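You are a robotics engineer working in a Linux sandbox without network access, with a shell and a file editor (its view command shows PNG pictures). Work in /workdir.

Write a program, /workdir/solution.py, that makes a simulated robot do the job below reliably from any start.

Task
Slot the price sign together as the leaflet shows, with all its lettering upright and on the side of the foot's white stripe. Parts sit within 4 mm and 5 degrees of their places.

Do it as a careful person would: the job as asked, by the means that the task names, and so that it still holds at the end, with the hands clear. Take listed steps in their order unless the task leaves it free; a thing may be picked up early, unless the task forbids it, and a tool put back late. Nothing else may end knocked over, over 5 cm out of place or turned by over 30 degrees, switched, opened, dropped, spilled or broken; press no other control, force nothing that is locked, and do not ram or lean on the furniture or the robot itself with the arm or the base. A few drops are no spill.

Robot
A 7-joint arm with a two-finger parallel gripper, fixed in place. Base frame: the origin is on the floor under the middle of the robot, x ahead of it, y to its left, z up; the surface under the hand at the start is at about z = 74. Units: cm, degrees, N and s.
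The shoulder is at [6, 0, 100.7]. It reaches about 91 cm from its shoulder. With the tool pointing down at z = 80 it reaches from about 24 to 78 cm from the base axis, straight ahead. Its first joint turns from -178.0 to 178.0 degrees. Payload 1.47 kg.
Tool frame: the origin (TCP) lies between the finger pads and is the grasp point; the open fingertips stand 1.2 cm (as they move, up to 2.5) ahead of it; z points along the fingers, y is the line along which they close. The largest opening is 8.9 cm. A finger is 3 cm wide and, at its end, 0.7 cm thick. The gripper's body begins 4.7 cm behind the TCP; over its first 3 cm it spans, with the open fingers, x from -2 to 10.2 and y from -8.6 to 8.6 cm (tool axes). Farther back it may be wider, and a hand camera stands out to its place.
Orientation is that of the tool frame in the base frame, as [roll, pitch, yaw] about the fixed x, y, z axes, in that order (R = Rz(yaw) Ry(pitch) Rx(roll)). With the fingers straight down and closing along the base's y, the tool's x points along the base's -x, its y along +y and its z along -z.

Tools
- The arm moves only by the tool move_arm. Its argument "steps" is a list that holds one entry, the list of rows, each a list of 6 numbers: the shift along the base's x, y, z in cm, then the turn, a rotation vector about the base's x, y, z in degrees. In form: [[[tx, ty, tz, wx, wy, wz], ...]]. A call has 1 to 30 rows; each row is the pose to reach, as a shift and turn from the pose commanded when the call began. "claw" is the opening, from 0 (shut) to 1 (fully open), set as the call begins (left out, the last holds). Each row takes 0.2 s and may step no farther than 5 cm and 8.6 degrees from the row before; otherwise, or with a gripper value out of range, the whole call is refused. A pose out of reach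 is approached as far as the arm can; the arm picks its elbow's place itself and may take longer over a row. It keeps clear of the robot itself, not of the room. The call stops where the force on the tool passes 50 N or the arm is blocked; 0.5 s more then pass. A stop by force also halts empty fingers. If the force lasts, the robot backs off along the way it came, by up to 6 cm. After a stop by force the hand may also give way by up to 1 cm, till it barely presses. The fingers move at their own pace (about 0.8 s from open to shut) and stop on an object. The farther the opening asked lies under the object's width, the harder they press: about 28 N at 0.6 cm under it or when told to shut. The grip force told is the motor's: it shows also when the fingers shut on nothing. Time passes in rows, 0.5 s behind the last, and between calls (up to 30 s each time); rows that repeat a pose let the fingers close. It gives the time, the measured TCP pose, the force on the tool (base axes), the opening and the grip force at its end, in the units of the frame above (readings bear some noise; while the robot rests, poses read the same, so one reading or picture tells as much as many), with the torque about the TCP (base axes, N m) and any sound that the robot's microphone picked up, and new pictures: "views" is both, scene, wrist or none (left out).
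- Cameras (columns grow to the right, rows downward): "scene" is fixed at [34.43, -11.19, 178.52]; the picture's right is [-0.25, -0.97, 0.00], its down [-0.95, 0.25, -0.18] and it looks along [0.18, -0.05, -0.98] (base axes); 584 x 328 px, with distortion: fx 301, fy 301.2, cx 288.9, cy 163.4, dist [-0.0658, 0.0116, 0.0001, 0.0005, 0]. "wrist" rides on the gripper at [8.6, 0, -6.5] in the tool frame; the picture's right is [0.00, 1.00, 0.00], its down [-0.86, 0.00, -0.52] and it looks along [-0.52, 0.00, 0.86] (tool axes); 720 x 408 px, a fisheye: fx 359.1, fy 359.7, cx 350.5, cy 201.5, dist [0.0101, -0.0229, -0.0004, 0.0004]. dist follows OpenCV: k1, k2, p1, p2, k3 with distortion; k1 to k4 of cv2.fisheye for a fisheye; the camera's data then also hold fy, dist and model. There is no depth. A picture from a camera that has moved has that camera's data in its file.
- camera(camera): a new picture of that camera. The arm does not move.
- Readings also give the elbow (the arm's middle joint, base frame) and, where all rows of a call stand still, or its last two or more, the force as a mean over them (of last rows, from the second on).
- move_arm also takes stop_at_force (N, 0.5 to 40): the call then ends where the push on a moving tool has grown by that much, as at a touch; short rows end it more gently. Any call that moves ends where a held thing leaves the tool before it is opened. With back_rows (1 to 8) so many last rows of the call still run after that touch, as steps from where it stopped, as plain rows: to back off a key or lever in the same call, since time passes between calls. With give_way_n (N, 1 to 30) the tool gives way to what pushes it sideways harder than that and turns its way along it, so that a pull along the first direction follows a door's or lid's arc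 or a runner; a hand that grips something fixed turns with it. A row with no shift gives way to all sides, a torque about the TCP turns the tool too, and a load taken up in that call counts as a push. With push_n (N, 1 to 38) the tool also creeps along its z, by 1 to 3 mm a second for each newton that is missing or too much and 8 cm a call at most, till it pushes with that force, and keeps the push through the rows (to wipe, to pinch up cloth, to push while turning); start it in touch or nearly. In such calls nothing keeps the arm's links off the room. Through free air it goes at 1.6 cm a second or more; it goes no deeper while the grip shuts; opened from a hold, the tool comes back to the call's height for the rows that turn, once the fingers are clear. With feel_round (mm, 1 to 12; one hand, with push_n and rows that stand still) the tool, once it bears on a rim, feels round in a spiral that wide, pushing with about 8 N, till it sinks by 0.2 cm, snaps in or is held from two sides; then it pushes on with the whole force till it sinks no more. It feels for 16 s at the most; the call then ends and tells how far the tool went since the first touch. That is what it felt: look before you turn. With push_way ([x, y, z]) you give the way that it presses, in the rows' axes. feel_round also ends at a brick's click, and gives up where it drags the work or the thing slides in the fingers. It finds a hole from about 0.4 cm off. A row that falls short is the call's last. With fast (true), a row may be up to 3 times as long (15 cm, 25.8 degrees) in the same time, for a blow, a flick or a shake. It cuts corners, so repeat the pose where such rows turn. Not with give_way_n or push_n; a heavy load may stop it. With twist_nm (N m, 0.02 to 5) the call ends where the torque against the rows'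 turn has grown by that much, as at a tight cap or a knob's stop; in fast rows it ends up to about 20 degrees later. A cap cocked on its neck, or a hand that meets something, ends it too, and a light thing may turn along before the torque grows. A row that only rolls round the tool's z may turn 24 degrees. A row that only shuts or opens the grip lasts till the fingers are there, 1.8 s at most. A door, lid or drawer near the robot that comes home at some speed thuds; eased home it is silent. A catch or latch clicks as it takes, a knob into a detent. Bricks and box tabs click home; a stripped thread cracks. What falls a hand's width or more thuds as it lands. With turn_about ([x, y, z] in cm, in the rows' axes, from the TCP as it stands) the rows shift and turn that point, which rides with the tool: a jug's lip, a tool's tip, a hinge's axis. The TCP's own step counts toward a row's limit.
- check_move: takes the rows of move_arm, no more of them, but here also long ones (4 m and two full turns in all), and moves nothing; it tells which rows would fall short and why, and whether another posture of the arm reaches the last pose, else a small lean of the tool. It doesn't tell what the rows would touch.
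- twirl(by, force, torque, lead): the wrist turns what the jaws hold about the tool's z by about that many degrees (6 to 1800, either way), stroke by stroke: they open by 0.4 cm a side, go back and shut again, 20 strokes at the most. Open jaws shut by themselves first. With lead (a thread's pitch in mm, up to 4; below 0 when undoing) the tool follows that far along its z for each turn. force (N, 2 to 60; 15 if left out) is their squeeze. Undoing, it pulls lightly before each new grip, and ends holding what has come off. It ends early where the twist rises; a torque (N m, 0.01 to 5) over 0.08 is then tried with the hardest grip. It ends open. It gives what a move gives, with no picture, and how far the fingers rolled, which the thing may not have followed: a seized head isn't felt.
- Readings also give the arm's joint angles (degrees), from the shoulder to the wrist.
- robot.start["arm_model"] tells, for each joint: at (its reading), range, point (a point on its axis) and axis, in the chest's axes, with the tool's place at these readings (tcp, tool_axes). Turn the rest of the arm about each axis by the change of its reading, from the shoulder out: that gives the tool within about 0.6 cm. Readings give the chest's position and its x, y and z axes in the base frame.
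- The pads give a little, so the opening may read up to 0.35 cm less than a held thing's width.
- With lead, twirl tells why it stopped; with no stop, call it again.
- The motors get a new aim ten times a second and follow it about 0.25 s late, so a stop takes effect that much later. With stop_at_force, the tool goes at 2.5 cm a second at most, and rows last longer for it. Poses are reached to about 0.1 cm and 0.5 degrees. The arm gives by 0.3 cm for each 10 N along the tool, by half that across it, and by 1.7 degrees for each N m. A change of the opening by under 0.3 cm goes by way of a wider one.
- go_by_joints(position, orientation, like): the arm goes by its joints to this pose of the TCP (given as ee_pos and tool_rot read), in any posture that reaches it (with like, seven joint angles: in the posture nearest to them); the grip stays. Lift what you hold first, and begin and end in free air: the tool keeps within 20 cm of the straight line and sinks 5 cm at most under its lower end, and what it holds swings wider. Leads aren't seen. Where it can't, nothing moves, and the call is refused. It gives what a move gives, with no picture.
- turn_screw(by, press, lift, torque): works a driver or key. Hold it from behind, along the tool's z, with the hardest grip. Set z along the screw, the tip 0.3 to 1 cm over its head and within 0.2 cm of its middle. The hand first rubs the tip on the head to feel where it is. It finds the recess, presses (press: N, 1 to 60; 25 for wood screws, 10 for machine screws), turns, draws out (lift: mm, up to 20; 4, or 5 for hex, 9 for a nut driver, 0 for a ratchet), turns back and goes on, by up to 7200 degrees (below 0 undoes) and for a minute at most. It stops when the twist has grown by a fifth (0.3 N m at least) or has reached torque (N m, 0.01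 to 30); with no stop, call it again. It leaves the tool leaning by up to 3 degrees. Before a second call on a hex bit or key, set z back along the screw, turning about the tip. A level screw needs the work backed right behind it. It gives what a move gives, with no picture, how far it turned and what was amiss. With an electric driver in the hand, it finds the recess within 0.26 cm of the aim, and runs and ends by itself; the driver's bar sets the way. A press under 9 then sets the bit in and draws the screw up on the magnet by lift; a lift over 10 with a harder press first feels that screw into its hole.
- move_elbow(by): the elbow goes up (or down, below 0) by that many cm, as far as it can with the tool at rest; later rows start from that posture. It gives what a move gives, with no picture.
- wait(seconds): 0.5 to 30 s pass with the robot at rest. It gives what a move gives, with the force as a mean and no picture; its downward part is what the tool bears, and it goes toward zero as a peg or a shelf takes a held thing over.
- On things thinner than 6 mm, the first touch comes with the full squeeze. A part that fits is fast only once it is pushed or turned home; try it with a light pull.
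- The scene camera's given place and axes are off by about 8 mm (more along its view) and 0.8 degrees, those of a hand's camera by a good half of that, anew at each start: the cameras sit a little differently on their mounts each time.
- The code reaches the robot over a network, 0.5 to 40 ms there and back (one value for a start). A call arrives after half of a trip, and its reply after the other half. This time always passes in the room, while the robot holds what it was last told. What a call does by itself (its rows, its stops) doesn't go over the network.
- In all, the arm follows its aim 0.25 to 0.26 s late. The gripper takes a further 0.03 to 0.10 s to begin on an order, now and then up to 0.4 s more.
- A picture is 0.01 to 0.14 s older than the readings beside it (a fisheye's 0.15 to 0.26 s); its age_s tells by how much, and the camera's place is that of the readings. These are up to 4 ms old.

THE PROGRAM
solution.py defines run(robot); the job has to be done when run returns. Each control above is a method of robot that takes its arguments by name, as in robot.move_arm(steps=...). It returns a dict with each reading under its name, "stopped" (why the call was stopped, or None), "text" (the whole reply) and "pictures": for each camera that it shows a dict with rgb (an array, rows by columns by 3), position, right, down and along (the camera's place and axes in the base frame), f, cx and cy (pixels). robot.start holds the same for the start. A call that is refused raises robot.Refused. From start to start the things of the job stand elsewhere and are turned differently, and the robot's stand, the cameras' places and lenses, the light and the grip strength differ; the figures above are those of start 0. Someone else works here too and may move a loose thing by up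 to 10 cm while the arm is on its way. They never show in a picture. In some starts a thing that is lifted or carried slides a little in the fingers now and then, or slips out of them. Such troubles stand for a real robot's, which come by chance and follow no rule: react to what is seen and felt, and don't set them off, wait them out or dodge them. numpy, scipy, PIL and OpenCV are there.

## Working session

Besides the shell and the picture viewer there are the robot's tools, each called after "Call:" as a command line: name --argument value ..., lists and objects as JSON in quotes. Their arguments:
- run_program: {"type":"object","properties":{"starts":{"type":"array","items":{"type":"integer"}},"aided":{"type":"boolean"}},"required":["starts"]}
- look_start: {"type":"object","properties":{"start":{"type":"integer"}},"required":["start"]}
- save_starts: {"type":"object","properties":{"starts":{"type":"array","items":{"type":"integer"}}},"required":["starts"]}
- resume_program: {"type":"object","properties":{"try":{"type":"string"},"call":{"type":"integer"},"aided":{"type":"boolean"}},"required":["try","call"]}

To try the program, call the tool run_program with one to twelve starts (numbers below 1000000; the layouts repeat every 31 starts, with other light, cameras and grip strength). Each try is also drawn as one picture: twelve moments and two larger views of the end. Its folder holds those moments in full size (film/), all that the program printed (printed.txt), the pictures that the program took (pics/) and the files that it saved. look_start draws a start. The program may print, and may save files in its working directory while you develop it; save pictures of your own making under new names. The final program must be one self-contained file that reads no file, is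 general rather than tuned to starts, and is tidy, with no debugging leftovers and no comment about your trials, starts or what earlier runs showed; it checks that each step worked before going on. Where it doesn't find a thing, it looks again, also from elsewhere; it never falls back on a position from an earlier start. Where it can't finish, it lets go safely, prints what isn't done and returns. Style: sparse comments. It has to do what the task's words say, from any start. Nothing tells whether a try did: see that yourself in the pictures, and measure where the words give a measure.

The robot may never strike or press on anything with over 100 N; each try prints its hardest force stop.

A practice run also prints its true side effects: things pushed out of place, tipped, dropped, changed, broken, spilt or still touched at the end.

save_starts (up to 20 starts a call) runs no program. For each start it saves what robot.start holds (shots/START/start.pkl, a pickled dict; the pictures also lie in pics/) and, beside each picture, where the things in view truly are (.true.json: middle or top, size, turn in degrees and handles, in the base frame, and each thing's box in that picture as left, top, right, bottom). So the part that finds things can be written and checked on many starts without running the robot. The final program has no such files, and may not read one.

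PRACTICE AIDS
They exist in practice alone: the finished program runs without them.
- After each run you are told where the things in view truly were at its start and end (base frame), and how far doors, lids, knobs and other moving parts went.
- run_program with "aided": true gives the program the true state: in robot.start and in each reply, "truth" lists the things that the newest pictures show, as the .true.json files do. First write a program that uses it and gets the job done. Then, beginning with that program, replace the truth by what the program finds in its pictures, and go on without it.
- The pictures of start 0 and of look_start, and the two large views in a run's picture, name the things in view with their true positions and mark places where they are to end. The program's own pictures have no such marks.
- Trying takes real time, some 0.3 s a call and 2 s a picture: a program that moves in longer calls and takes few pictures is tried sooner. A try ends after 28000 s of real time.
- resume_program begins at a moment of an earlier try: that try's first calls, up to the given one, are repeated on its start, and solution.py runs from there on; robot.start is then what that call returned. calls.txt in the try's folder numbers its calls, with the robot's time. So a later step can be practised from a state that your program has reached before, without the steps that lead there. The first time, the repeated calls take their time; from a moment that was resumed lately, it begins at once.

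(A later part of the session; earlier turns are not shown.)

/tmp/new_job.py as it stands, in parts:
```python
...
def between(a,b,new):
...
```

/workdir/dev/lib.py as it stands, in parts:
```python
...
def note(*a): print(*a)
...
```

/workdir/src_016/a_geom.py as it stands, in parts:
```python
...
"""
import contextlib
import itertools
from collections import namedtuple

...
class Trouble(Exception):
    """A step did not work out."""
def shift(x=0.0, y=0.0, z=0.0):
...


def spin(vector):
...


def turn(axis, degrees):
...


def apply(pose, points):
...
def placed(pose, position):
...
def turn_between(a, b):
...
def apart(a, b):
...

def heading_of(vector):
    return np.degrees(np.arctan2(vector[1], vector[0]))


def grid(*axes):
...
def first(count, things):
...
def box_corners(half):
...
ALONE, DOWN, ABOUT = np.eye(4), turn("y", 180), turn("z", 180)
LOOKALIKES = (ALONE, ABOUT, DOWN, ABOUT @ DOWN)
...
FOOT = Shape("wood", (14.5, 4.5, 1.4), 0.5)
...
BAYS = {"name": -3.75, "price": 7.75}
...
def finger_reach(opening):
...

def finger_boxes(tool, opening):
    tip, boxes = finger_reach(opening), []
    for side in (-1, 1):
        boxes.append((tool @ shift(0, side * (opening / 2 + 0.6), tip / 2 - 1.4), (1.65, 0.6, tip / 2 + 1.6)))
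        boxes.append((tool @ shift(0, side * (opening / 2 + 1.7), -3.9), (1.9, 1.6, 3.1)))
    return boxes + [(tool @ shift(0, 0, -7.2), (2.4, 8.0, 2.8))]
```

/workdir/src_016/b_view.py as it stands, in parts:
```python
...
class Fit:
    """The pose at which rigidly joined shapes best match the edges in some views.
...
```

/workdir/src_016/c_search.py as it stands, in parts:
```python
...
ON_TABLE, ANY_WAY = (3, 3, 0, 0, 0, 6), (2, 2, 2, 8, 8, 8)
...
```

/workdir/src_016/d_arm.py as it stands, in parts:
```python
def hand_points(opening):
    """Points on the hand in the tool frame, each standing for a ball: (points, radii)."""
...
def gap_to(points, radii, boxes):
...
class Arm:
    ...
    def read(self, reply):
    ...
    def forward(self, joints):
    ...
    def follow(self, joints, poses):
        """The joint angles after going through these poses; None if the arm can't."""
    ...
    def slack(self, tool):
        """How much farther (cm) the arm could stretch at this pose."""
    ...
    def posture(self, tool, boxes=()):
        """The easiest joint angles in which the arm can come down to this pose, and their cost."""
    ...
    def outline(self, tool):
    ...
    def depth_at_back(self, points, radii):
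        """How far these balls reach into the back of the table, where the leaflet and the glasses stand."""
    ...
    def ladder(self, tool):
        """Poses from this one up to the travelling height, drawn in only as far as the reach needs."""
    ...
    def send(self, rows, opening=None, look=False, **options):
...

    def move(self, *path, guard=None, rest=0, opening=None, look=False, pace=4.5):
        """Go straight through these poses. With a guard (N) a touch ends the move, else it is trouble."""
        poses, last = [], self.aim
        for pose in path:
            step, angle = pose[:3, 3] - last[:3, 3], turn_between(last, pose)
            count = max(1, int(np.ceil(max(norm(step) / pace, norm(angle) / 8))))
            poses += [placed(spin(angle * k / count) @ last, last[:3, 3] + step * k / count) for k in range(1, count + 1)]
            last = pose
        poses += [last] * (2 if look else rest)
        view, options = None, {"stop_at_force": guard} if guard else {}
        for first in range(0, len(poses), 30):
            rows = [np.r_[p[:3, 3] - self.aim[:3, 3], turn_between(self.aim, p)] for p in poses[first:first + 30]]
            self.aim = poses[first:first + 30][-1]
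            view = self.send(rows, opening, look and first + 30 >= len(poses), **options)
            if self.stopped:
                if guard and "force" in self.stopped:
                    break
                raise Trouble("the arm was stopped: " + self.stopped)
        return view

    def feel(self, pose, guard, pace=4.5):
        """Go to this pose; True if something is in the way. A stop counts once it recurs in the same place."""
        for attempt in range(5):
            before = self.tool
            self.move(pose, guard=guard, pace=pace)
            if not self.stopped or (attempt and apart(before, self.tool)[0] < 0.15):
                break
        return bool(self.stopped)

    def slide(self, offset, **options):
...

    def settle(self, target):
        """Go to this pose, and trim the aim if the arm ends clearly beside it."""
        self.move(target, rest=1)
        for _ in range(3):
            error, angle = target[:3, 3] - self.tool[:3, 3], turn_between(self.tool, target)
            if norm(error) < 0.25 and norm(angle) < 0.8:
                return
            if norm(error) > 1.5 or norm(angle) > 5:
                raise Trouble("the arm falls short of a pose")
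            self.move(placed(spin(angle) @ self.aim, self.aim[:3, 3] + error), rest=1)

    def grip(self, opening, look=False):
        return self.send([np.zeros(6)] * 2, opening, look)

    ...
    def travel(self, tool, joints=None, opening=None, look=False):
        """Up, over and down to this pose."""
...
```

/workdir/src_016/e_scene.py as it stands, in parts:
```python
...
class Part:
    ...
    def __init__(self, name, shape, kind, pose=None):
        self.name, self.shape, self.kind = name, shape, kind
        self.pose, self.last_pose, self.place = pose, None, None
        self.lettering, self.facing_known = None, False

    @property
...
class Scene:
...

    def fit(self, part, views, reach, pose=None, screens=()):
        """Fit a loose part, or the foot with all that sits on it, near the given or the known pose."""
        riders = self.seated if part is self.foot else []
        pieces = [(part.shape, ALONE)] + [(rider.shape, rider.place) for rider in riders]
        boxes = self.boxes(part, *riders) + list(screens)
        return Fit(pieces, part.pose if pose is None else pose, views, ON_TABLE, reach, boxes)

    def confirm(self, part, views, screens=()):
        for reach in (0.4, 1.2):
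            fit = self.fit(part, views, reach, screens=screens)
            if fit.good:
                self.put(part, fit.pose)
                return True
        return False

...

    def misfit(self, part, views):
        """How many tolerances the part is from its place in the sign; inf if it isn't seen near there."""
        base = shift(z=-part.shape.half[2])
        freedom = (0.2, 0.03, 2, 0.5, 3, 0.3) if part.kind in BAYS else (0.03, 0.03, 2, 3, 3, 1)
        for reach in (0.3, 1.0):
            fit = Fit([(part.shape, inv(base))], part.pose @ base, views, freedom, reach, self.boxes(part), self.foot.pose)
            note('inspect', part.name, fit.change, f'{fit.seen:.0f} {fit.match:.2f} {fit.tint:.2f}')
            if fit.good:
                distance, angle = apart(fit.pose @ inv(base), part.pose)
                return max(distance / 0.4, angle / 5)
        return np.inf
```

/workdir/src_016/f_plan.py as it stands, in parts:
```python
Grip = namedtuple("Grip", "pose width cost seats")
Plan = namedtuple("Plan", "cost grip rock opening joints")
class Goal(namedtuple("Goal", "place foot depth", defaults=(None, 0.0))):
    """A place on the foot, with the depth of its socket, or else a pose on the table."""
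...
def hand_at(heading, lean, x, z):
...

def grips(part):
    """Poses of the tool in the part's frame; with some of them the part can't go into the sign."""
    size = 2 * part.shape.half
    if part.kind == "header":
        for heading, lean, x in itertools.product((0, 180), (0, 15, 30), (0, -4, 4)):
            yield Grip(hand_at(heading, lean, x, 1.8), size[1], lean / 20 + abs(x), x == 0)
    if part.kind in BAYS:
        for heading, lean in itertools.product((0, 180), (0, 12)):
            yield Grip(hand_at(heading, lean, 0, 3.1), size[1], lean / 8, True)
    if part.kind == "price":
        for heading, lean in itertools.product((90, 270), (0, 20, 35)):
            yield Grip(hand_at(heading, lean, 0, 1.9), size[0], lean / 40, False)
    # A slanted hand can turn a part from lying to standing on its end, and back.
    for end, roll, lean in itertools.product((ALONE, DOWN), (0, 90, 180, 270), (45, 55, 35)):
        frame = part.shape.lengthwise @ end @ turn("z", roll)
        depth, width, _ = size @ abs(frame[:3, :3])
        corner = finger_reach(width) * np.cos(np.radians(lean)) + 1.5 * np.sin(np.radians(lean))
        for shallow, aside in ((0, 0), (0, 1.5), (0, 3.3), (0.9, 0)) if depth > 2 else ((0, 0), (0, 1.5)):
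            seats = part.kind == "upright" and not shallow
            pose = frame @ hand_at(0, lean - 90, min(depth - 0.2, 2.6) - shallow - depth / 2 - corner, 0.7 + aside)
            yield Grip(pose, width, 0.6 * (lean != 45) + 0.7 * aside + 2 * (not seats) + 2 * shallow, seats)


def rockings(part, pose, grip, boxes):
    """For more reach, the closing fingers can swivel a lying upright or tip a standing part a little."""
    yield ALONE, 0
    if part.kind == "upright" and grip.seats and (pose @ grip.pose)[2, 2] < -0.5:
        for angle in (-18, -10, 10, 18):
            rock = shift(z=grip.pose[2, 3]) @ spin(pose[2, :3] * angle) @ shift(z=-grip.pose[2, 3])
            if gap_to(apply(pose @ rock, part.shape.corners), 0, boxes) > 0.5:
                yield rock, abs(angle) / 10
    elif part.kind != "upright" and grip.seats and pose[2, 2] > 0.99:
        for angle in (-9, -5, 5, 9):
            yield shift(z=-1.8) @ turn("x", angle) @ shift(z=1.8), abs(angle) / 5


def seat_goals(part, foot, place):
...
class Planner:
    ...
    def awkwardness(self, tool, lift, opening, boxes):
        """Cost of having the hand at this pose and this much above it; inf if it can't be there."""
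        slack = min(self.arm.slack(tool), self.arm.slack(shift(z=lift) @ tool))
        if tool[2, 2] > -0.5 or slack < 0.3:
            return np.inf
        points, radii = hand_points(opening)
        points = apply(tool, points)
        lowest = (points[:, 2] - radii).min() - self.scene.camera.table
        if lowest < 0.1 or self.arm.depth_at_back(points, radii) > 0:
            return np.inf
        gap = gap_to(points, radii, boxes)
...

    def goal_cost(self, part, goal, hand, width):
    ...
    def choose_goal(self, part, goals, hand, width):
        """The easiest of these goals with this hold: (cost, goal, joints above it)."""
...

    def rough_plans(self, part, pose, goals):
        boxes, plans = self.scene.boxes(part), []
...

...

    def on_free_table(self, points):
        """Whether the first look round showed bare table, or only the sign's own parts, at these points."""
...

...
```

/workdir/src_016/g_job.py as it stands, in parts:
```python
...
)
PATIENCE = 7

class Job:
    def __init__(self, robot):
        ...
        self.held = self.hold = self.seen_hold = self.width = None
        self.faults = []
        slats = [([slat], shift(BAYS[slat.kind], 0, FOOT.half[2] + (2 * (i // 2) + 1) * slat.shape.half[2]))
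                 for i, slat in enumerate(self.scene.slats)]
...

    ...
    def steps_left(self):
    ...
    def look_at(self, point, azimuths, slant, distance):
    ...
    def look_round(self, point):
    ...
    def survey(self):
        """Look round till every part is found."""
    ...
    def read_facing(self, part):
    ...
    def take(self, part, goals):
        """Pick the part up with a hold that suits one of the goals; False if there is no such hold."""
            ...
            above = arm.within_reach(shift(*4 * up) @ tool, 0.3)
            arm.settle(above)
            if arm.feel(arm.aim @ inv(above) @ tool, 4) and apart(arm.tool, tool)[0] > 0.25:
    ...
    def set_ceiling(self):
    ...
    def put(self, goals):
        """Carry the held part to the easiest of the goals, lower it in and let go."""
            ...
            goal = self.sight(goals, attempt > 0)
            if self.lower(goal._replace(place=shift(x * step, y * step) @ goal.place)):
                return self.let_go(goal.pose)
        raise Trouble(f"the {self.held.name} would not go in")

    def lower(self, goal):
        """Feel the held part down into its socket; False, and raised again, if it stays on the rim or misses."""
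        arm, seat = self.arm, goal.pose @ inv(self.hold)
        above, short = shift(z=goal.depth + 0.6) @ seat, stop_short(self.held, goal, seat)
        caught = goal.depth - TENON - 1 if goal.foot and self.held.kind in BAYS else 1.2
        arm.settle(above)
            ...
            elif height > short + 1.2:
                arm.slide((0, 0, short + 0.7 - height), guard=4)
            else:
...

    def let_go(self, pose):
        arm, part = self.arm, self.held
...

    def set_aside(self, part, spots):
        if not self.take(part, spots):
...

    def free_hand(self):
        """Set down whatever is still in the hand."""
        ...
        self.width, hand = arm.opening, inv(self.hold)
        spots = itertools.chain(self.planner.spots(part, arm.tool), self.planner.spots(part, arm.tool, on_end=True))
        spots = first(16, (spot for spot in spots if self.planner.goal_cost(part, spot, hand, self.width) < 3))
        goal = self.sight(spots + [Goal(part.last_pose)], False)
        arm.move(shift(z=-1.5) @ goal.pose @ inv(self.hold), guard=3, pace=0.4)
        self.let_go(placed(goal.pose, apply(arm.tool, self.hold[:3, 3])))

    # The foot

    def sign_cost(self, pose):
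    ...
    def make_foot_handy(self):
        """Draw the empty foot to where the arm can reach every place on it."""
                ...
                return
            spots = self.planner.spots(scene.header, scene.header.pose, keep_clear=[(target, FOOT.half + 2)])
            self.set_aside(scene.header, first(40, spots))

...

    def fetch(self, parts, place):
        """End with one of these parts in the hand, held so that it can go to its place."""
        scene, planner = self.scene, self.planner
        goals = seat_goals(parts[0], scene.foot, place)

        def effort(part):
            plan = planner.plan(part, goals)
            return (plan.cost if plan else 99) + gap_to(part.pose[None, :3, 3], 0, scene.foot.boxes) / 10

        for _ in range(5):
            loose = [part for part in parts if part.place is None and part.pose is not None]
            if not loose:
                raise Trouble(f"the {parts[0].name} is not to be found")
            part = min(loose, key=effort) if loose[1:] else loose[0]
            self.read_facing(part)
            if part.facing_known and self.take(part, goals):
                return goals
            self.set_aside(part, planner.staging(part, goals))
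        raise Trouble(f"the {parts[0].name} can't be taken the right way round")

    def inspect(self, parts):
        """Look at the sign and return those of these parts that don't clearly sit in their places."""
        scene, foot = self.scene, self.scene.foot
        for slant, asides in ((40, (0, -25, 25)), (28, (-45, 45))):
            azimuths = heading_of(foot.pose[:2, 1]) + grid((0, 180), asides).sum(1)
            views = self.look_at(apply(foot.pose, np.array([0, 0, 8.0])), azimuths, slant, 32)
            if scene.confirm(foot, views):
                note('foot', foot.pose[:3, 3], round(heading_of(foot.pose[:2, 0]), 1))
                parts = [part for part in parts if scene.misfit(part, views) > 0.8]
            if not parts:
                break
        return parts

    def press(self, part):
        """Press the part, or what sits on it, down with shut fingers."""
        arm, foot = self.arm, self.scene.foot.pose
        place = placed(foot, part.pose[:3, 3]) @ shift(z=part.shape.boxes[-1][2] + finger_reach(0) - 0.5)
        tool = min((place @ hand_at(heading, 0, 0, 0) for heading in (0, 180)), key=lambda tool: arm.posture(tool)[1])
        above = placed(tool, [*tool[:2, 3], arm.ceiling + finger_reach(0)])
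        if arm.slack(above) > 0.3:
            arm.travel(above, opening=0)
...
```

```bash
cd /workdir; python3 - <<'E'
import re
p='src/d_arm.py'; s=open(p).read()
old=s[s.index("    def move(self, *path"):s.index("    def feel(self")]
new='''    def move(self, *path, guard=None, rest=0, opening=None, look=False, pace=4.5):
        """Go straight through these poses. With a guard (N) a touch ends the move, else it is trouble."""
        poses, start = [], self.aim
        for last, pose in zip((start,) + path, path):
            distance, angle = apart(last, pose)
            count = max(1, int(np.ceil(max(distance / pace, angle / 8))))
            poses += [between(last, pose, k / count) for k in range(1, count + 1)]
        poses += [path[-1]] * (2 if look else rest)
        view, options = None, {"stop_at_force": guard} if guard else {}
        while poses:
            batch, poses = poses[:30], poses[30:]
            rows = [np.r_[p[:3, 3] - self.aim[:3, 3], turn_between(self.aim, p)] for p in batch]
            self.aim = batch[-1]
            view = self.send(rows, opening, look and not poses, **options)
            if self.stopped and guard and "changed by as much" in self.stopped:
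                way = (path[-1] - start)[:3, 3]
                self.aim = between(start, path[-1], (self.tool - start)[:3, 3] @ way / (way @ way))
                break
            if self.stopped:
                raise Trouble("the arm was stopped: " + self.stopped)
        return view

'''
s=s.replace(old,new)
old=s[s.index("    def settle(self"):s.index("    def grip(self")]
new='''    def ease(self, target):
        """Go to this pose, slowly at the end: the faster the arm goes, the more it wavers."""
        way = (self.aim - target)[:3, 3]
        way = way / max(1.0, norm(way))
        self.move(*[shift(*way * left) @ target for left in (0.8, 0.4, 0.2, 0.1, 0.05, 0.02, 0)])
        distance, angle = apart(self.tool, target)
        if distance > 0.7 or angle > 3:
            raise Trouble("the arm falls short of a pose")

'''
s=s.replace(old,new)
open(p,'w').write(s)
p='src/a_geom.py'; s=open(p).read()
s=s.replace('''def heading_of(vector):''','''def between(a, b, share):
    return placed(spin(turn_between(a, b) * share) @ a, a[:3, 3] + (b - a)[:3, 3] * share)


def heading_of(vector):''')
open(p,'w').write(s)
E
sed -i 's/arm\.settle(/arm.ease(/' src/g_job.py; grep -E '^   #(6[2-8]) ' runs/016_start1/trace.txt | cut -c1-170;  grep -B6 'squarely' runs/016_start{19,23}/trace.txt | cut -c18-190; cat dev/p1.py dev/p2.py
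```

```text
   #62 150.8 move [58.07, -27.72, 104.67] [-180.0, -3.0, -122.2] [-19, 24, -10, 72, 1, 84, 93] F [-0.17, 0.17, 0.0] w 8.89 PIC  
   #63 156.0 go_b [55.93, -58.71, 97.87] [179.9, -45.2, 2.8] [-62, 49, 7, 56, 40, 57, -79] F [0.8, -0.2, -0.3] w 8.89   
   #64 157.8 move [56.94, -59.98, 84.96] [179.9, -45.2, 2.8] [-61, 62, 6, 53, 45, 50, -87] F [0.14, -0.23, -0.5] w 4.96 PIC  
   #65 158.9 move [56.79, -60.01, 81.15] [179.8, -45.3, 2.9] [-61, 65, 7, 53, 45, 47, -90] F [0.8, 0.2, 0.3] w 4.96   
   #66 159.9 move [57.14, -59.96, 80.76] [-179.6, -44.9, 2.0] [-61, 66, 7, 52, 45, 47, -89] F [-0.1, -0.2, -0.2] w 4.96   
   #67 162.0 move [57.0, -59.96, 76.68] [-179.6, -45.0, 2.0] [-61, 71, 8, 50, 45, 45, -91] F [1.1, 0.2, 1.2] w 4.96   
   #68 163.6 move [57.02, -59.95, 76.77] [179.9, -44.8, 2.4] [-61, 70, 8, 50, 45, 45, -91] F [-0.39, 0.64, 2.38] w 0.0 PIC  
trace.txt-hover [ 0.07  0.02 -0.  ] 0.059892893622019
trace.txt-   #31 110.0 move [52.22, -27.38, 81.09] [180.0, -44.8, 16.4] [-52, 39, -2, 108, -103, -44, 45] F [-0.5, -0.2, -0.7] w 4.81   
trace.txt-   #32 112.1 move [52.06, -27.16, 76.96] [180.0, -44.8, 16.4] [-56, 44, 1, 109, -99, -41, 37] F [0.5, 0.9, 1.0] w 4.81   
trace.txt-   #33 113.6 move [52.05, -27.16, 76.96] [180.0, -44.8, 16.4] [-56, 44, 1, 109, -99, -41, 37] F [0.07, -0.16, -0.03] w 0.0 PIC  
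trace.txt-   #34 115.0 move [52.05, -27.16, 76.96] [180.0, -44.8, 16.4] [-56, 44, 1, 109, -99, -41, 37] F [0.18, -0.04, -0.19] w 4.8   
trace.txt-   #35 115.7 move [52.11, -26.99, 80.91] [180.0, -44.7, 16.3] [-53, 39, 0, 109, -103, -43, 45] F [0.2, -0.6, -0.1] w 4.8   
trace.txt:>> Trouble: the fingers did not get the upright squarely 115.7

trace.txt-hover [ 0.04 -0.03 -0.  ] 0.0014997076788826897
trace.txt-   #68 183.8 move [49.83, -47.78, 80.88] [-179.8, -45.1, 28.3] [-77, 49, 23, 84, 34, 54, -111] F [0.4, -0.1, 0.4] w 4.87   
trace.txt-   #69 186.0 move [49.74, -47.76, 76.89] [-179.9, -45.1, 28.3] [-76, 53, 23, 83, 35, 51, -114] F [-0.1, -0.4, 0.3] w 4.87   
trace.txt-   #70 187.3 move [49.74, -47.77, 76.93] [180.0, -45.1, 28.4] [-76, 53, 23, 83, 35, 51, -114] F [-0.05, -0.08, 0.24] w 1.21 PIC  
trace.txt-   #71 188.6 move [49.74, -47.77, 76.93] [180.0, -45.1, 28.4] [-76, 53, 23, 83, 35, 51, -114] F [0.06, 0.12, 0.16] w 4.84   
trace.txt-   #72 189.4 move [49.86, -47.65, 80.86] [-179.8, -45.0, 28.3] [-77, 49, 23, 84, 34, 54, -111] F [0.5, 0.2, 0.0] w 4.84   
trace.txt:>> Trouble: the fingers did not get the upright squarely 189.4
from lib import *
from truth import truth,start
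import time,lib
from multiprocessing import Pool
class R:
    Refused=Exception
def scene_from_truth(job,s):
    sc=job.scene; ups=list(sc.uprights); seen=set()
    for t in truth(s):
        T=shift(*t['centre'])@turn('z',t['yaw']); n=t['name']
        if n=='grooved upright':
            if ups: p=ups.pop(); p.pose=T@turn('x',90)
        else:
            for p in sc.parts:
                if p.name=={'sign foot':'foot','header rail':'header'}.get(n,n): p.pose=T
    order={'name':dict(red=-1,yellow=0,blue=1),'price':dict(yellow=-1,blue=0,red=1)}
    for k in order:
        sl=[p for p in sc.slats if p.kind==k]; kn=[p for p in sl if p.pose is not None]
        if kn:
            mid=kn[0].pose@shift(y=-5.5*order[k][kn[0].shape.colour])
            for p in sl: p.pose=mid@shift(y=5.5*order[k][p.shape.colour])
            sc.rests[k].pose=shift(z=-2.1)@mid
    for p in sc.parts: p.facing_known=True
    sc.free=np.zeros((len(AREA_X),len(AREA_Y)),bool); sc.free[(AREA_X>28)&(AREA_X<79)]=True
    ymin=min(p.pose[1,3] for p in sc.uprights if p.pose is not None)-4
    sc.free[:,AREA_Y<ymin]=False; sc.free[:,AREA_Y>sc.rests['name'].pose[1,3]+8]=False
    job.camera.back=np.where(AREA_Y>sc.rests['price'].pose[1,3]-6,86,78.7)
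def one(s):
    out=[]; r=R(); r.start=start(s); job=Job(r); scene_from_truth(job,s); sc=job.scene; pl=job.planner; t0=time.time()
    def take(part,goals):
        plan=pl.plan(part,goals)
        if plan is None: return False
        job.held,job.hold,job.width=part,inv(plan.grip.pose),plan.grip.width
        rk=round(norm(turn_between(ALONE,plan.rock))); ln=round(np.degrees(np.arccos(min(1,abs(plan.grip.pose[2,2])))))
        out.append(f'{part.name[0]}{part.kind[0]}{plan.cost:.1f}'+(f'r{rk}' if rk else '')+(f'l{ln}' if ln not in(0,45) else '')+(f'z{abs(plan.grip.pose[2,3]):.1f}' if part.kind=='upright' and abs(plan.grip.pose[2,3])>1 else '')+('T' if plan.opening-plan.grip.width<2 else ''))
        part.pose=None
        return True
    def put(goals):
        c,g,j=pl.choose_goal(job.held,goals,inv(job.hold),job.width)
        if g is None: raise Trouble('nogoal')
        job.held.pose=g.pose; job.held=None
        if not g.foot: out.append('>aside')
        return g
    job.take,job.put=take,put
    try:
        c=job.sign_cost(sc.foot.pose); out.append(f'[{c:.1f}]')
        for _ in range(2):
          if c>=.6:
            tg=job.better_foot_pose(sc.boxes(sc.foot))
            if tg is None:
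                tg=job.better_foot_pose(sc.boxes(sc.foot,sc.header))
                if tg is None: out.append('NODRAG'); break
                job.set_aside(sc.header,first(40,pl.spots(sc.header,sc.header.pose,keep_clear=[(tg,FOOT.half+2)]))); continue
            hk=[sum(pl.awkwardness(job.hook(p,side),2,6.7,sc.boxes(sc.foot))+job.arm.posture(job.hook(p,side))[1] for p in (sc.foot.pose,tg)) for side in(90,-90)]
            out.append(f'drag{tg[:2,3]-sc.foot.pose[:2,3]}{turn_between(sc.foot.pose,tg)[2]:.0f} hook{min(hk):.1f}'); sc.foot.pose=tg; break
        for parts,place in job.steps:
            if all(p.pose is None or p.place is not None for p in parts): out.append('?'); [p for p in parts if p.place is None][0].place=place; sc.put(sc.foot,sc.foot.pose); continue
            goals=job.fetch(parts,place); part=job.held; put(goals); part.place=place; sc.put(sc.foot,sc.foot.pose)
    except Trouble as e: out.append('TROUBLE '+str(e))
    return f'{s} {time.time()-t0:.0f}s '+' '.join(out)
if __name__=='__main__':
  with Pool(2) as p:
    for r in p.imap(one,list(map(int,sys.argv[1:])) or range(31)): print(r,flush=True)
from p1 import *
s=int(sys.argv[1]); r=R(); r.start=start(s); job=Job(r); scene_from_truth(job,s); sc=job.scene; pl=job.planner; arm=job.arm
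print('foot',sc.foot.pose[:3,3],yawof(sc.foot.pose)); 
for u in sc.uprights: print('up',u.pose[:3,3],yawof(u.pose))
ups=list(sc.uprights); poses=[u.pose for u in ups]
for k,(parts,place) in enumerate(job.steps[:3]):
    print('step',k)
    part=ups[k]; goals=seat_goals(part,sc.foot,place)
    for g in grips(part):
        if g.seats and g.width>2.3:
            for goal in goals:
                c=pl.goal_cost(part,goal,g.pose,g.width)
                tool=goal.pose@g.pose
                if tool[2,2]<-.5 and g.pose[2,2]<0 and (g.pose[1,2]>0): print('  ',tool[:3,3],tool[:3,2],'%.1f'%c,'slack %.1f'%arm.slack(tool),arm.posture(shift(z=2.5)@tool,sc.boxes(part)))
    for u in ups[k:]: print('   pick',[(round(p.cost,1)) for p in pl.rough_plans(u,u.pose,goals)], getattr(pl.plan(u,goals),'cost',None))
    part.place=place; sc.put(sc.foot,sc.foot.pose)
```

```bash
cd /workdir; python3 - <<'E'
p='src/a_geom.py'; s=open(p).read()
s=s.replace("import contextlib\nimport itertools","import contextlib\nimport functools\nimport itertools")
open(p,'w').write(s)

p='src/f_plan.py'; s=open(p).read()
old=s[s.index("def grips(part):"):s.index("def rockings(")]
new='''def grips_from_above(part):
    size = 2 * part.shape.half
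    if part.kind == "header":
        for heading, lean, x in itertools.product((0, 180), (0, 15, 30), (0, -4, 4)):
            yield Grip(hand_at(heading, lean, x, 1.8), size[1], lean / 20 + abs(x), x == 0)
    if part.kind in BAYS:
        for heading, lean in itertools.product((0, 180), (0, 12)):
            yield Grip(hand_at(heading, lean, 0, 3.1), size[1], lean / 8, True)
    if part.kind == "price":
        for heading, lean in itertools.product((90, 270), (0, 20, 35)):
            yield Grip(hand_at(heading, lean, 0, 1.9), size[0], lean / 40, False)


def grips_along(part, frame):
    """Grips from the frame's -x side. A slanted hand can turn a part from lying to standing on end, and back."""
    depth, width, length = 2 * part.shape.half @ abs(frame[:3, :3])
    end = 4.0 if part.kind == "header" else length / 2 - 0.9
    for lean, shallow, z in itertools.product((45, 55, 35, 15, 0, -25), (0, 0.9), (0.7, 2.2, 4.0, 6.0, -2.5, -5.0)):
        if abs(z) > end or shallow > depth - 1.2:
            continue
        corner = finger_reach(width) * np.cos(np.radians(lean)) + 1.5 * abs(np.sin(np.radians(lean)))
        seats = part.kind == "upright" and lean > 30 and 0 < z < 5 and not shallow
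        pose = frame @ hand_at(0, lean - 90, min(depth - 0.2, 2.6) - shallow - depth / 2 - corner, z)
        yield Grip(pose, width, 0.6 * (lean != 45) + 0.7 * abs(z - 0.7) + 2 * (not seats) + 2 * shallow, seats)


@functools.lru_cache(maxsize=None)
def grips(part):
    """Poses of the tool in the part's frame; with some of them the part can't go into the sign."""
    frames = [part.shape.lengthwise @ end @ turn("z", roll) for end in (ALONE, DOWN) for roll in (0, 90, 180, 270)]
    if part.kind == "price":
        frames += [way @ turn("z", 90) for way in LOOKALIKES]
    return list(grips_from_above(part)) + [grip for frame in frames for grip in grips_along(part, frame)]


def stages(part):
    """The attitudes in which the part rests on the table, by how many grips they are from the sign."""
    if part.kind == "upright":
        return [[turn("y", 90) @ turn("z", roll) for roll in (0, 90, 180, 270)]]
    return [[ALONE], [turn("y", 90), turn("y", -90)], [turn("x", angle) for angle in (90, -90, 180)]]


'''
s=s.replace(old,new)
s=s.replace('''        slack = min(self.arm.slack(tool), self.arm.slack(shift(z=lift) @ tool))
        if tool[2, 2] > -0.5 or slack < 0.3:
            return np.inf
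''','''        slack = min(self.arm.slack(tool), self.arm.slack(shift(z=lift) @ tool)) if tool[2, 2] < -0.5 else 0
        if slack < 0.3:
            return np.inf
''')
old=s[s.index("    def rough_plans("):s.index("    def on_free_table(")]
new='''    def holds(self, part, goals, among):
        """Those of the grips with which the part can be brought to one of the goals, that cost included."""
        for grip in among:
            cost = min([self.goal_cost(part, goal, grip.pose, grip.width)
                        for goal in goals if grip.seats or not goal.foot], default=np.inf)
            if cost < np.inf:
                yield grip._replace(cost=grip.cost + cost)

    def picks(self, part, pose, among):
        """Plans, still without a posture, for taking the part from this pose with these grips."""
        boxes = self.scene.boxes(part)
        for grip in among:
            options = [(self.awkwardness(pose @ rock @ grip.pose, 1.5, grip.width + gape, boxes) + cost + 1.2 * (gape < 2),
                        rock, min(8.8, grip.width + gape))
                       for rock, cost in rockings(part, pose, grip, boxes) for gape in ((2.4, 1.3) if not cost else (2.6,))]
            cost, rock, opening = min(options, key=lambda option: option[0])
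            if cost < np.inf:
                yield Plan(cost + grip.cost, grip, rock, opening, None)

    def plan(self, part, goals):
        """The easiest way to take the part so that it can be brought to one of these goals, or None."""
        best, boxes = None, self.scene.boxes(part)
        plans = self.picks(part, part.pose, self.holds(part, goals, grips(part)))
        for plan in sorted(plans, key=lambda plan: plan.cost)[:20]:
            if best and plan.cost > best.cost:
                break
            tool = part.pose @ plan.rock @ plan.grip.pose
            points, radii = hand_points(plan.opening)
            if min(gap_to(apply(pose, points), radii, boxes) for pose in self.arm.ladder(tool)) > 0:
                joints, strain = self.arm.posture(tool, boxes)
                cost = plan.cost + strain + self.choose_goal(part, goals, plan.grip.pose, plan.grip.width)[0]
                if cost < (best.cost if best else np.inf):
                    best = plan._replace(cost=cost, joints=joints)
        return best

    def spots(self, part, near, attitudes, keep_clear=()):
        """Free places on the table where the part can be set down in these attitudes, the handiest first."""
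        table, boxes, found = self.scene.camera.table, self.scene.boxes(part) + list(keep_clear), []
        length = abs(attitudes[0][0, :3]) @ part.shape.boxes[-1]
        for x, y, yaw in grid(np.arange(38.0, 66, 4), np.arange(-44.0, 20, 4), np.arange(0, 360, 30)):
            line = apply(shift(x, y, table + 1) @ turn("z", yaw), grid(np.linspace(-length, length, 9), [0], [0]))
            gap = gap_to(line, 1.5, boxes) if self.on_free_table(line) else 0
            if gap > 3:
                found.append((max(0, 8 - gap) + norm([x, y] - near[:2, 3]) / 15 + abs(np.hypot(x, y) - 52) / 10, x, y, yaw))
        for (_, x, y, yaw), attitude in itertools.product(sorted(found)[:240], attitudes):
            yield Goal(shift(x, y, table + abs(attitude[2, :3]) @ part.shape.half) @ turn("z", yaw) @ attitude)

    def staging(self, part, goals):
        """Spots where the part can be set down on its way to the goals, as far along that way as one grip gets it."""
        at_hand = [plan.grip for plan in self.picks(part, part.pose, grips(part))]
        for attitudes in stages(part) if at_hand else ():
            onward = sorted(self.holds(part, goals[:12], grips(part)), key=lambda grip: grip.cost)
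            onward = [grip for grip in onward if grip.cost < onward[0].cost + 1]
            goals = first(60, (spot for spot in self.spots(part, part.pose, attitudes)
                               if any(plan.cost < onward[0].cost + 2 for plan in self.picks(part, spot.pose, onward))))
            spots = first(24, (spot for spot in goals if any(self.holds(part, [spot], at_hand))))
            if spots and self.plan(part, spots):
                return spots
        return []

    def shove(self, part):
        """How shut fingers can push a hemmed-in part to where it can be gripped: tool pose and step, or None."""
        boxes, table, middle = self.scene.boxes(part), self.scene.camera.table, part.pose[:3, 3]
        rim, axis = apply(part.pose, part.shape.edges[::3, 0]), (part.pose @ part.shape.lengthwise)[:3, 2]
        least = max(-0.3, min(0.3, gap_to(rim, 0, boxes) - 0.15))
        blocked = set()
        for distance, side in itertools.product(np.arange(2.0, 23, 2), (0, 180, 90, 270)):
            way = turn("z", heading_of(axis) + side)[:3, 0]
            step, extent = way * distance, ((middle - rim) @ way).max()
            if side in blocked or gap_to(rim + step, least, boxes) < 0:
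                blocked.add(side)
                continue
            if not (self.on_free_table(np.array([middle + step + way * extent]))
                    and any(plan.cost < 6 for plan in self.picks(part, shift(*step) @ part.pose, grips(part)))):
                continue
            height = middle[2] - extent * axis[2] * (axis @ way) - 0.3
            for heading, lean, lift in itertools.product((0, 180, 90, 270), (0, 25), (0, 0.3)):
                hand = hand_at(heading_of(way) + heading, lean, 0, 0)
                tips = apply(hand, box_corners((1.5, 0.7, 0)) + [0, 0, finger_reach(0)])
                point = middle - way * (extent + 0.7 + (tips @ way).max())
                tool = shift(*point[:2], max(height, table + 0.25) + lift - tips[:, 2].min()) @ hand
                path = [shift(*(step + 0.7 * way) * k) @ tool for k in np.linspace(0, 1, 8)]
                if (all(self.awkwardness(pose, 6, 0, boxes) < np.inf for pose in path)
                        and all(gap_to(apply(pose, hand_points(0)[0]), hand_points(0)[1], boxes + part.boxes) > 0
                                for pose in self.arm.ladder(tool))
                        and self.arm.follow(self.arm.posture(tool, boxes)[0], path) is not None):
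                    return tool, step + 0.7 * way
        return None

'''
s=s.replace(old,new)
open(p,'w').write(s)

p='src/e_scene.py'; s=open(p).read()
s=s.replace('''        self.lettering, self.facing_known = None, False
''','''        self.lettering, self.facing_known, self.checked = None, False, False
''')
old=s[s.index("    def fit(self, part"):s.index("    def confirm(")]
new='''    def fit(self, part, views, reach, pose=None, screens=()):
        """Fit a loose part near the given or the known pose; the foot with what sits on it, unless that is askew."""
        pose, own = part.pose if pose is None else pose, [(part.shape, ALONE)]
        riders = self.seated if part is self.foot else []
        boxes = self.boxes(part, *riders) + list(screens)
        fit = Fit(own + [(rider.shape, rider.place) for rider in riders], pose, views, ON_TABLE, reach, boxes)
        if riders and fit.match < 0.7:
            boxes += [(pose @ rider.place, rider.shape.half + [0.3, 0.3, 0]) for rider in riders]
            alone = Fit(own, pose, views, ON_TABLE, reach, boxes)
            if alone.good and alone.match > 0.7 and alone.seen > 60:
                return alone
        return fit

'''
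s=s.replace(old,new)
old=s[s.index("    def misfit(self"):]
new='''    def misfit(self, part, views):
        """How many tolerances the part is from its place in the sign, and its pose; inf if it isn't seen near there."""
        base = shift(z=-part.shape.half[2])
        rise = 0.03 if part.checked else 2
        freedom = (0.2, 0.03, rise, 0.5, 3, 0.3) if part.kind in BAYS else (0.03, 0.03, rise, 3, 3, 1)
        for reach in (0.3, 1.0):
            fit = Fit([(part.shape, inv(base))], part.pose @ base, views, freedom, reach, self.boxes(part), self.foot.pose)
            note('inspect', part.name, fit.change, f'{fit.seen:.0f} {fit.match:.2f} {fit.tint:.2f}')
            if fit.good:
                pose = fit.pose @ inv(base)
                distance, angle = apart(pose, part.pose)
                lean = np.degrees(norm(pose[:2, 2])) if part.kind == "upright" else 0
                return max(distance / 0.4, angle / 5, lean / 2), pose
        return np.inf, None
'''
s=s.replace(old,new)
open(p,'w').write(s)
E
```

```text
(no output)
```

```bash
cd /workdir; python3 - <<'E'
p='src/b_view.py'; s=open(p).read()
p='src/a_geom.py'; s=open(p).read()
s=s.replace('''def finger_boxes(''','''def finger_drop(opening, lean):
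    """How far below the TCP the fingers end when the hand leans by this angle."""
    return finger_reach(opening) * np.cos(np.radians(lean)) + 1.5 * abs(np.sin(np.radians(lean)))


def finger_boxes(''')
open(p,'w').write(s)
p='src/f_plan.py'; s=open(p).read()
s=s.replace('''        corner = finger_reach(width) * np.cos(np.radians(lean)) + 1.5 * abs(np.sin(np.radians(lean)))
''','')
s=s.replace("- shallow - depth / 2 - corner, z)","- shallow - depth / 2 - finger_drop(width, lean), z)")
open(p,'w').write(s)

p='src/g_job.py'; s=open(p).read()
s=s.replace("PATIENCE = 7","SETBACKS_PER_STEP, SETBACKS_IN_ALL = 7, 24")
s=s.replace('''        self.faults = []
''','''        self.faults = set()
''')
s=s.replace('''            if self.lower(goal._replace(place=shift(x * step, y * step) @ goal.place)):
                return self.let_go(goal.pose)
''','''            try:
                if self.lower(goal._replace(place=shift(x * step, y * step) @ goal.place)):
                    return self.let_go(goal)
            except Trouble:
                # What slips out over its socket may well have slid home.
                if goal.foot and "left the tool" in (self.arm.stopped or ""):
                    return self.let_go(goal)
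                raise
''')
s=s.replace('''arm.slide((0, 0, short + 0.7 - height), guard=4)''','''arm.slide((0, 0, short + 0.7 - height), guard=4, pace=0.35)''')
old=s[s.index("    def let_go("):s.index("    def set_aside(")]
new='''    def let_go(self, goal):
        arm, part = self.arm, self.held
        arm.grip(min(8.8, self.width + (1.2 if part.kind in BAYS and goal.foot else 2.4)))
        self.held, arm.load = None, np.zeros((0, 3))
        self.scene.put(part, goal.pose)
        self.set_ceiling()
        arm.slide((0, 0, 4), pace=1.5)

'''
s=s.replace(old,new)
s=s.replace('''        spots = itertools.chain(self.planner.spots(part, arm.tool), self.planner.spots(part, arm.tool, on_end=True))
''','''        spots = (spot for attitudes in stages(part) for spot in self.planner.spots(part, arm.tool, attitudes))
''')
s=s.replace("self.let_go(placed(goal.pose, apply(arm.tool, self.hold[:3, 3])))","self.let_go(Goal(placed(goal.pose, apply(arm.tool, self.hold[:3, 3]))))")
s=s.replace('''scene.header.pose, keep_clear=[(target, FOOT.half + 2)])''','''scene.header.pose, [ALONE], [(target, FOOT.half + 2)])''')
s=s.replace('''    # The foot
''','''    def shove(self, part):
        """Push a part that the fingers can't get round to a freer place, and find it again."""
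        arm, push = self.arm, self.planner.shove(part)
        if push is None:
            raise Trouble(f"the {part.name} is out of reach")
        tool, step = push
        note('shove', part.name, tool[:3, 3], tool[:3, 2], step)
        arm.travel(shift(z=3) @ tool, opening=0)
        if not arm.feel(tool, 3, pace=0.4) or apart(arm.tool, tool)[0] < 0.4:
            arm.feel(shift(*step) @ arm.aim, 5 if part.kind != "header" else 9, pace=0.5)
            arm.slide(-0.5 * step / norm(step))
        arm.slide((0, 0, 3), pace=1.5)
        part.pose, part.last_pose = None, shift(*step) @ part.pose
        self.survey()

    # The foot
''')
old=s[s.index("    def fetch("):]
new='''    def fetch(self, parts, place):
        """End with one of these parts in the hand, held so that it can go to its place."""
        scene, planner = self.scene, self.planner
        goals = seat_goals(parts[0], scene.foot, place)

        def effort(part):
            plan, gap = planner.plan(part, goals), gap_to(apply(part.pose, part.shape.edges[:, 0]), 0, scene.foot.boxes)
            return gap > 0.5, (plan.cost if plan else 99) + gap / 10

        for _ in range(7):
            loose = [part for part in parts if part.place is None and part.pose is not None]
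            if not loose:
                raise Trouble(f"the {parts[0].name} is not to be found")
            part = min(loose, key=effort) if loose[1:] else loose[0]
            self.read_facing(part)
            if part.facing_known and self.take(part, goals):
                return goals
            spots = planner.staging(part, goals)
            if spots:
                self.set_aside(part, spots)
            else:
                self.shove(part)
        raise Trouble(f"the {parts[0].name} can't be taken the right way round")

    def install(self, parts, place):
        self.make_foot_handy()
        goals = self.fetch(parts, place)
        part = self.held
        self.put(goals)
        part.place, part.checked = place, False
        self.scene.put(self.scene.foot, self.scene.foot.pose)

    def press(self, part, seen):
        """Press the part down with shut fingers; an upright is first pinched straight by its tenon."""
        arm, foot, pinch = self.arm, self.scene.foot.pose, part.kind == "upright"
        top = placed(foot, [*part.pose[:2, 3], seen[2, 3] + part.shape.half[2] + 0.5])
        across = 90 * (pinch and abs(seen[:3, 2] @ foot[:3, 0]) > abs(seen[:3, 2] @ foot[:3, 1]))
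        tools = [top @ hand_at(across + heading, lean, 0, finger_drop(0, lean))
                 for lean in ((0,) if part.kind in BAYS else (0, 25)) for heading in (0, 180)]
        lift = shift(z=arm.ceiling - top[2, 3])
        options = [(*arm.posture(lift @ tool), tool) for tool in tools if arm.depth_at_back(*arm.outline(tool)) < 0]
        joints, _, tool = min(options, key=lambda option: option[1], default=(None, 0, None))
        note('press', part.name, across, joints)
        if joints is None:
            return
        arm.travel(lift @ tool, joints, 4 * pinch)
        if not arm.feel(tool, 5, pace=0.35):
            arm.grip(0)
            arm.feel(shift(z=-3) @ tool, 8, pace=0.3)
            arm.grip(4 * pinch)
        arm.move(lift @ tool, pace=1.5)

    def mend(self, part):
        """Look closely at a doubtful part and press it home. A new one that is well out of place is loose again."""
        scene = self.scene
        for presses_left in (2, 1, 0):
            views = self.look_round(part.pose[:3, 3])
            if not scene.confirm(scene.foot, views):
                raise Trouble("the foot is no longer where it was")
            misfit, seen = scene.misfit(part, views)
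            note('MEND', part.name, misfit)
            if misfit < 1 or seen is None or not presses_left:
                break
            self.press(part, seen)
        if misfit > 2.5 and not part.checked:
            part.place, part.pose = None, seen
            raise Trouble(f"the {part.name} is not in its place")
        if misfit > 1 and not part.checked:
            self.faults.add(part)

    def check(self):
        """See that the newest part sits home and that the uprights still stand straight."""
        scene, foot, views = self.scene, self.scene.foot, []
        doubtful = [part for part in scene.seated if not part.checked or part.kind == "upright" and self.steps_left]
        for slant, asides in ((40, (0, -25, 25)), (28, (-45, 45))):
            if doubtful:
                azimuths = heading_of(foot.pose[:2, 1]) + grid((0, 180), asides).sum(1)
                views += self.look_at(apply(foot.pose, np.array([0, 0, 8.0])), azimuths, slant, 32)
                if scene.confirm(foot, views):
                    note('foot', foot.pose[:3, 3], round(heading_of(foot.pose[:2, 0]), 1))
                    doubtful = [part for part in doubtful if scene.misfit(part, views)[0] > 0.8]
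        for part in doubtful:
            self.mend(part)
        for part in scene.seated:
            part.checked = True

    def run(self):
        setbacks, unsure = [], True
        while self.steps_left or not self.scene.header.checked:
            try:
                if unsure:
                    self.free_hand()
                    self.survey()
                    unsure = False
                if all(part.checked for part in self.scene.seated):
                    self.install(*self.steps_left[0])
                else:
                    self.check()
            except (Trouble, self.arm.robot.Refused) as trouble:
                note(">> Trouble:", trouble)
                unsure = True
                setbacks.append(sum(part.checked for part in self.scene.seated))
                if setbacks.count(setbacks[-1]) > SETBACKS_PER_STEP or len(setbacks) > SETBACKS_IN_ALL:
                    return self.give_up(trouble)
        for part in self.faults:
            print(f"Not done: the {part.name} may not sit fully home.")

    def give_up(self, trouble):
        for action in (self.free_hand, self.free_hand, self.arm.rise):
            with contextlib.suppress(Trouble, self.arm.robot.Refused):
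                action()
        missing = [parts[0].name for parts, _ in self.steps_left]
        print(f"Not done: {trouble}. Missing from the sign: {', '.join(missing) or 'nothing, but it is unchecked'}.")


def run(robot):
    Job(robot).run()
'''
s=s.replace(old,new)
open(p,'w').write(s)
E
cat > dev/rec.py <<'E'


CAP = 1500
DROP = None  # or (kinds, where): dev-only test drops


class _Abort(BaseException):
    pass


class _Rec:
    def __init__(s, robot):
        import time
        s.r = robot; s.start = robot.start; s.Refused = robot.Refused; s.log = [('start', {}, robot.start)]; s.t0 = time.time()
        s.rng = np.random.default_rng(int(abs(sum(robot.start['joint angles'])) * 1000 + abs(robot.start['ee_pos'][0]) * 77777)); s.job = None; s.todo = None
    def hook(s, name, kw):
        job = s.job
        if not DROP or job is None or job.held is None: return None
        if s.todo is None:
            s.todo = [dict(name=s.rng.choice(k.split('|')), where=s.rng.choice(w.split('|')), skip=int(s.rng.integers(3)) if k == 'upright' else 0, last=None) for k, w in DROP]
            note('>> test drops', s.todo)
        for t in s.todo:
            if t['name'] != job.held.name: continue
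            if t['last'] is not job.held: t['last'] = job.held; t['skip'] -= 1
            if t['skip'] >= 0: continue
            zero = [[[0.0] * 6]]
            if t['where'] == 'lift' and name == 'move_arm' and kw['steps'][0][-1][2] > 8:
                rows = kw['steps'][0]; k = int(s.rng.integers(1, len(rows)))
                s.r.move_arm(steps=[rows[:k]])
                s.r.move_arm(steps=[[[*s.rng.normal(size=2) * 0.6, 0.5, *s.rng.uniform(-4, 4, 3)]]])
            elif t['where'] in ('way', 'end') and name == 'go_by_joints':
                goal = np.array(kw['like']); mid = job.arm.joints + (goal - job.arm.joints) * (s.rng.uniform(0.15, 0.8) if t['where'] == 'way' else 1)
                T = job.arm.forward(mid)[0]
                try: s.r.go_by_joints(position=T[:3, 3].tolist(), orientation=Rotation.from_matrix(T[:3, :3]).as_euler('xyz', degrees=True).tolist(), like=mid.tolist())
                except s.Refused: continue
            elif t['where'] == 'over' and name == 'move_arm' and 'stop_at_force' in kw:
                s.r.move_arm(steps=[[[*s.rng.normal(size=2) * 1.2, 1.0, *s.rng.uniform(-3, 3, 3)]]])
            else: continue
            s.todo.remove(t); note('>> TEST DROP', t['name'], t['where'])
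            s.r.move_arm(steps=zero, claw=float(min(1, (job.width + 2) / 8.88)))
            r = s.r.move_arm(steps=zero, claw=0.0)
            r['stopped'] = 'the held thing left the tool; the commanded pose is now the measured one'
            return r
    def __getattr__(s, name):
        def call(**kw):
            try:
                r = s.hook(name, kw) or getattr(s.r, name)(**kw)
            except s.Refused as e:
                s.log.append((name, kw, str(e))); note('   #', name, 'REFUSED', e); raise
            s.log.append((name, kw, r))
            if 'ee_pos' in r:
                s.clock = r['clock']
                snd = [l for l in r['text'].split('\n') if l.startswith(('sound', 'heard', 'micro'))]
                note('   #%d %.1f' % (len(s.log) - 1, r['clock']), name[:4], r['ee_pos'], r['tool_rot'], [int(v) for v in r['joint angles']], 'F', r.get('mean force', r['force']), 'w', r['gripper_width'], 'PIC' if r.get('pictures') else '', (r['stopped'] or '')[:60], snd or '')
                if r['clock'] > CAP: raise _Abort()
            return r
        return call
    def save(s):
        import pickle, time
        for _, _, r in s.log:
            if isinstance(r, dict):
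                for p in (r.get('pictures') or {}).values():
                    if isinstance(p['rgb'], np.ndarray): p['rgb'] = cv2.imencode('.png', p['rgb'])[1].tobytes()
        pickle.dump(s.log, open('log.pkl', 'wb'))
        open('trace.txt', 'w').write('\n'.join(_notes) + '\n')
        _print('calls', len(s.log), 'real', round(time.time() - s.t0), 'cpu', round(time.process_time()), 'troubles', sum(n.startswith('>> Trouble') for n in _notes))


_notes = []
_print = print


def note(*a):
    _notes.append(' '.join(str(x) for x in a))


def print(*a):
    note('>>', *a); _print(*a)


def run(robot):
    np.set_printoptions(precision=2, suppress=True, linewidth=200)
    rec = _Rec(robot)
    try:
        rec.job = Job(rec)
        rec.job.run()
    except _Abort:
        print('ABORTED by the dev cap')
    finally:
        rec.save()
E
sh build.sh; cd dev; sed -i 's/keep_clear=\[(tg,FOOT.half+2)\]/[ALONE],[(tg,FOOT.half+2)]/' p1.py; export OMP_NUM_THREADS=1; time python3 p1.py 2>&1 | cut -c1-190
```

```text
0 17s [0.0] uu1.1 uu0.9 uu1.3 bn0.2 bp0.2 rn0.6 rp0.2 yn0.3 yp0.2 hh0.4
1 18s [0.0] uu0.7 uu0.8 uu1.9r10 bn0.2 bp0.3 rn0.3 rp1.3r5 yn0.2 yp0.3 hh0.2
2 21s [1.9] drag[-3.36  0.99]0 hook0.5 uu1.0 uu2.8 uu4.6r10z2.2 bn0.4 bp0.4 rn0.5 rp2.0r5 yn0.5 yp0.4 hh0.2
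3 15s [0.0] uu1.2 uu0.9 uu1.2 bn0.2 bp0.2 rn2.3 rp0.2 yn0.4 yp0.2 hh0.2
4 15s [0.0] uu1.1 uu1.1 uu1.1 bn0.3 bp0.3 rn0.4 rp0.3 yn0.3 yp0.3 hh0.4
5 22s [0.0] uu1.5 uu2.2 uu0.8 bn0.2 bp0.2 rn0.3 rp1.2r5 yn0.2 yp0.2 hh0.7
6 17s [0.0] uu1.0 uu1.0 uu1.0 bn0.2 bp0.2 rn0.3 rp0.3 yn0.3 yp0.2 hh0.3
7 19s [0.0] uu0.8 uu1.4 uu0.9 bn0.4 bp0.5 rn0.5 rp2.3r9 yn0.4 yp0.5 hh0.6
8 35s [0.0] uu1.8 uu1.0 uu1.2 bn0.2 bp1.3r5 rn0.3 rp3.0l20T >aside rp0.7 yn0.2 yp0.2 hh0.2
9 19s [0.0] uu1.3 uu1.3 uu1.2 bn0.3 bp0.6 rn0.5 rp0.3 yn0.4 yp0.3 hh0.6
10 16s [0.0] uu1.2 uu1.0 uu0.9 bn0.4 bp0.4 rn0.6 rp1.4r5 yn0.4 yp0.4 hh0.5
11 25s [0.0] uu0.5 uu0.4 uu0.7 bn0.4 bp1.7 rn0.5 rp1.2l20 >aside rp0.2 yn0.4 yp0.6 hh0.5
12 18s [0.0] uu1.4 uu1.7 uu0.9 bn0.3 bp0.3 rn0.4 rp0.4 yn0.4 yp0.3 hh0.9
13 16s [0.0] uu1.3 uu1.3 uu2.6 bn0.4 bp0.5 rn0.5 rp0.5 yn0.4 yp0.5 hh0.5
14 21s [0.0] uu1.3 uu0.7 uu0.6 bn0.6 bp1.0 rn0.7 rp5.0r9l12 yn0.6 yp0.4 hh1.0
15 25s [0.7] drag[-3.48  0.38]0 hook0.5 uu1.1 uu1.3 uu1.0 bn0.4 bp0.9 rn0.4 rp3.6r9 yn0.4 yp0.4 hh0.3
16 23s [0.8] drag[-3.34  1.03]0 hook0.5 uu1.6l55 uu1.1 uu1.2 bn0.4 bp0.5 rn0.9 rp0.4 yn0.5 yp0.4 hh0.4
17 20s [0.0] uu1.2 uu1.4 uu1.6 bn0.2 bp0.2 rn1.5 rp2.6r9 yn0.4 yp0.2 hh0.5
18 28s [1.5] drag[-4.72  1.65]0 hook1.2 uu0.7 uu0.8 uu2.0r10 bn0.3 bp0.2 rn0.5 rp0.2 yn0.3 yp0.2 hh0.8
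19 21s [1.4] drag[-3.48  0.41]0 hook0.6 uu1.1 uu0.9 uu1.1 bn0.4 bp0.5 rn0.4 rp2.6r9 yn0.4 yp0.5 hh0.4
20 17s [1.5] drag[-3.35  1.01]-12 hook0.9 uu1.0 uu1.0 uu1.2 bn0.3 bp0.4 rn0.4 rp3.0r9 yn0.4 yp0.4 hh0.5
21 18s [inf] drag[-7.74  2.04]0 hook0.8 uu1.2 uu0.9 uu1.0 bn0.3 bp0.2 rn0.4 rp0.2 yn0.3 yp0.6 hh0.3
22 15s [0.0] uu0.6 uu0.6 uu0.6 bn0.5 bp0.4 rn0.7 rp2.9r9 yn0.5 yp0.4 hh4.0r9
23 13s [0.0] uu0.6 uu0.6 uu0.5 bn0.3 bp0.3 rn0.3 rp2.1r9 yn0.3 yp0.2 hh0.7
24 26s [1.2] drag[-3.36  0.98]0 hook1.2 uu0.7 uu1.0 uu1.2 bn0.3 bp0.2 rn0.5 rp2.6r9 yn0.3 yp0.2 hh0.7
25 11s [0.0] uu0.5 uu0.7 uu0.6 bn0.4 bp0.4 rn0.5 rp1.6r5 yn0.4 yp0.4 hh0.3
26 13s [0.0] uu1.6 uu1.0 uu1.0 bn0.3 bp0.3 rn0.5 rp0.3 yn0.3 yp0.3 hh0.3
27 26s [0.0] uu0.6 uu2.0l35 uu0.5 bn0.6 bp1.5r5 rn0.7 rp1.1l20 >aside rp0.3 yn0.6 yp0.5 hh2.3
28 23s [0.0] uu1.3 uu1.5 uu1.2 bn0.4 bp0.4 rn0.5 rp2.1r5 yn0.4 yp0.4 hh0.4
29 19s [0.0] uu0.9 uu0.6 uu0.8 bn0.5 bp0.7 rn0.6 rp0.7 yn0.5 yp0.7 hh0.6
30 18s [0.0] uu0.4 uu0.8 uu1.0 bn0.4 bp0.4 rn0.5 rp2.3r9 yn0.4 yp0.4 hh0.6
real	5m8.361s
user	10m3.272s
sys	0m0.793s
```

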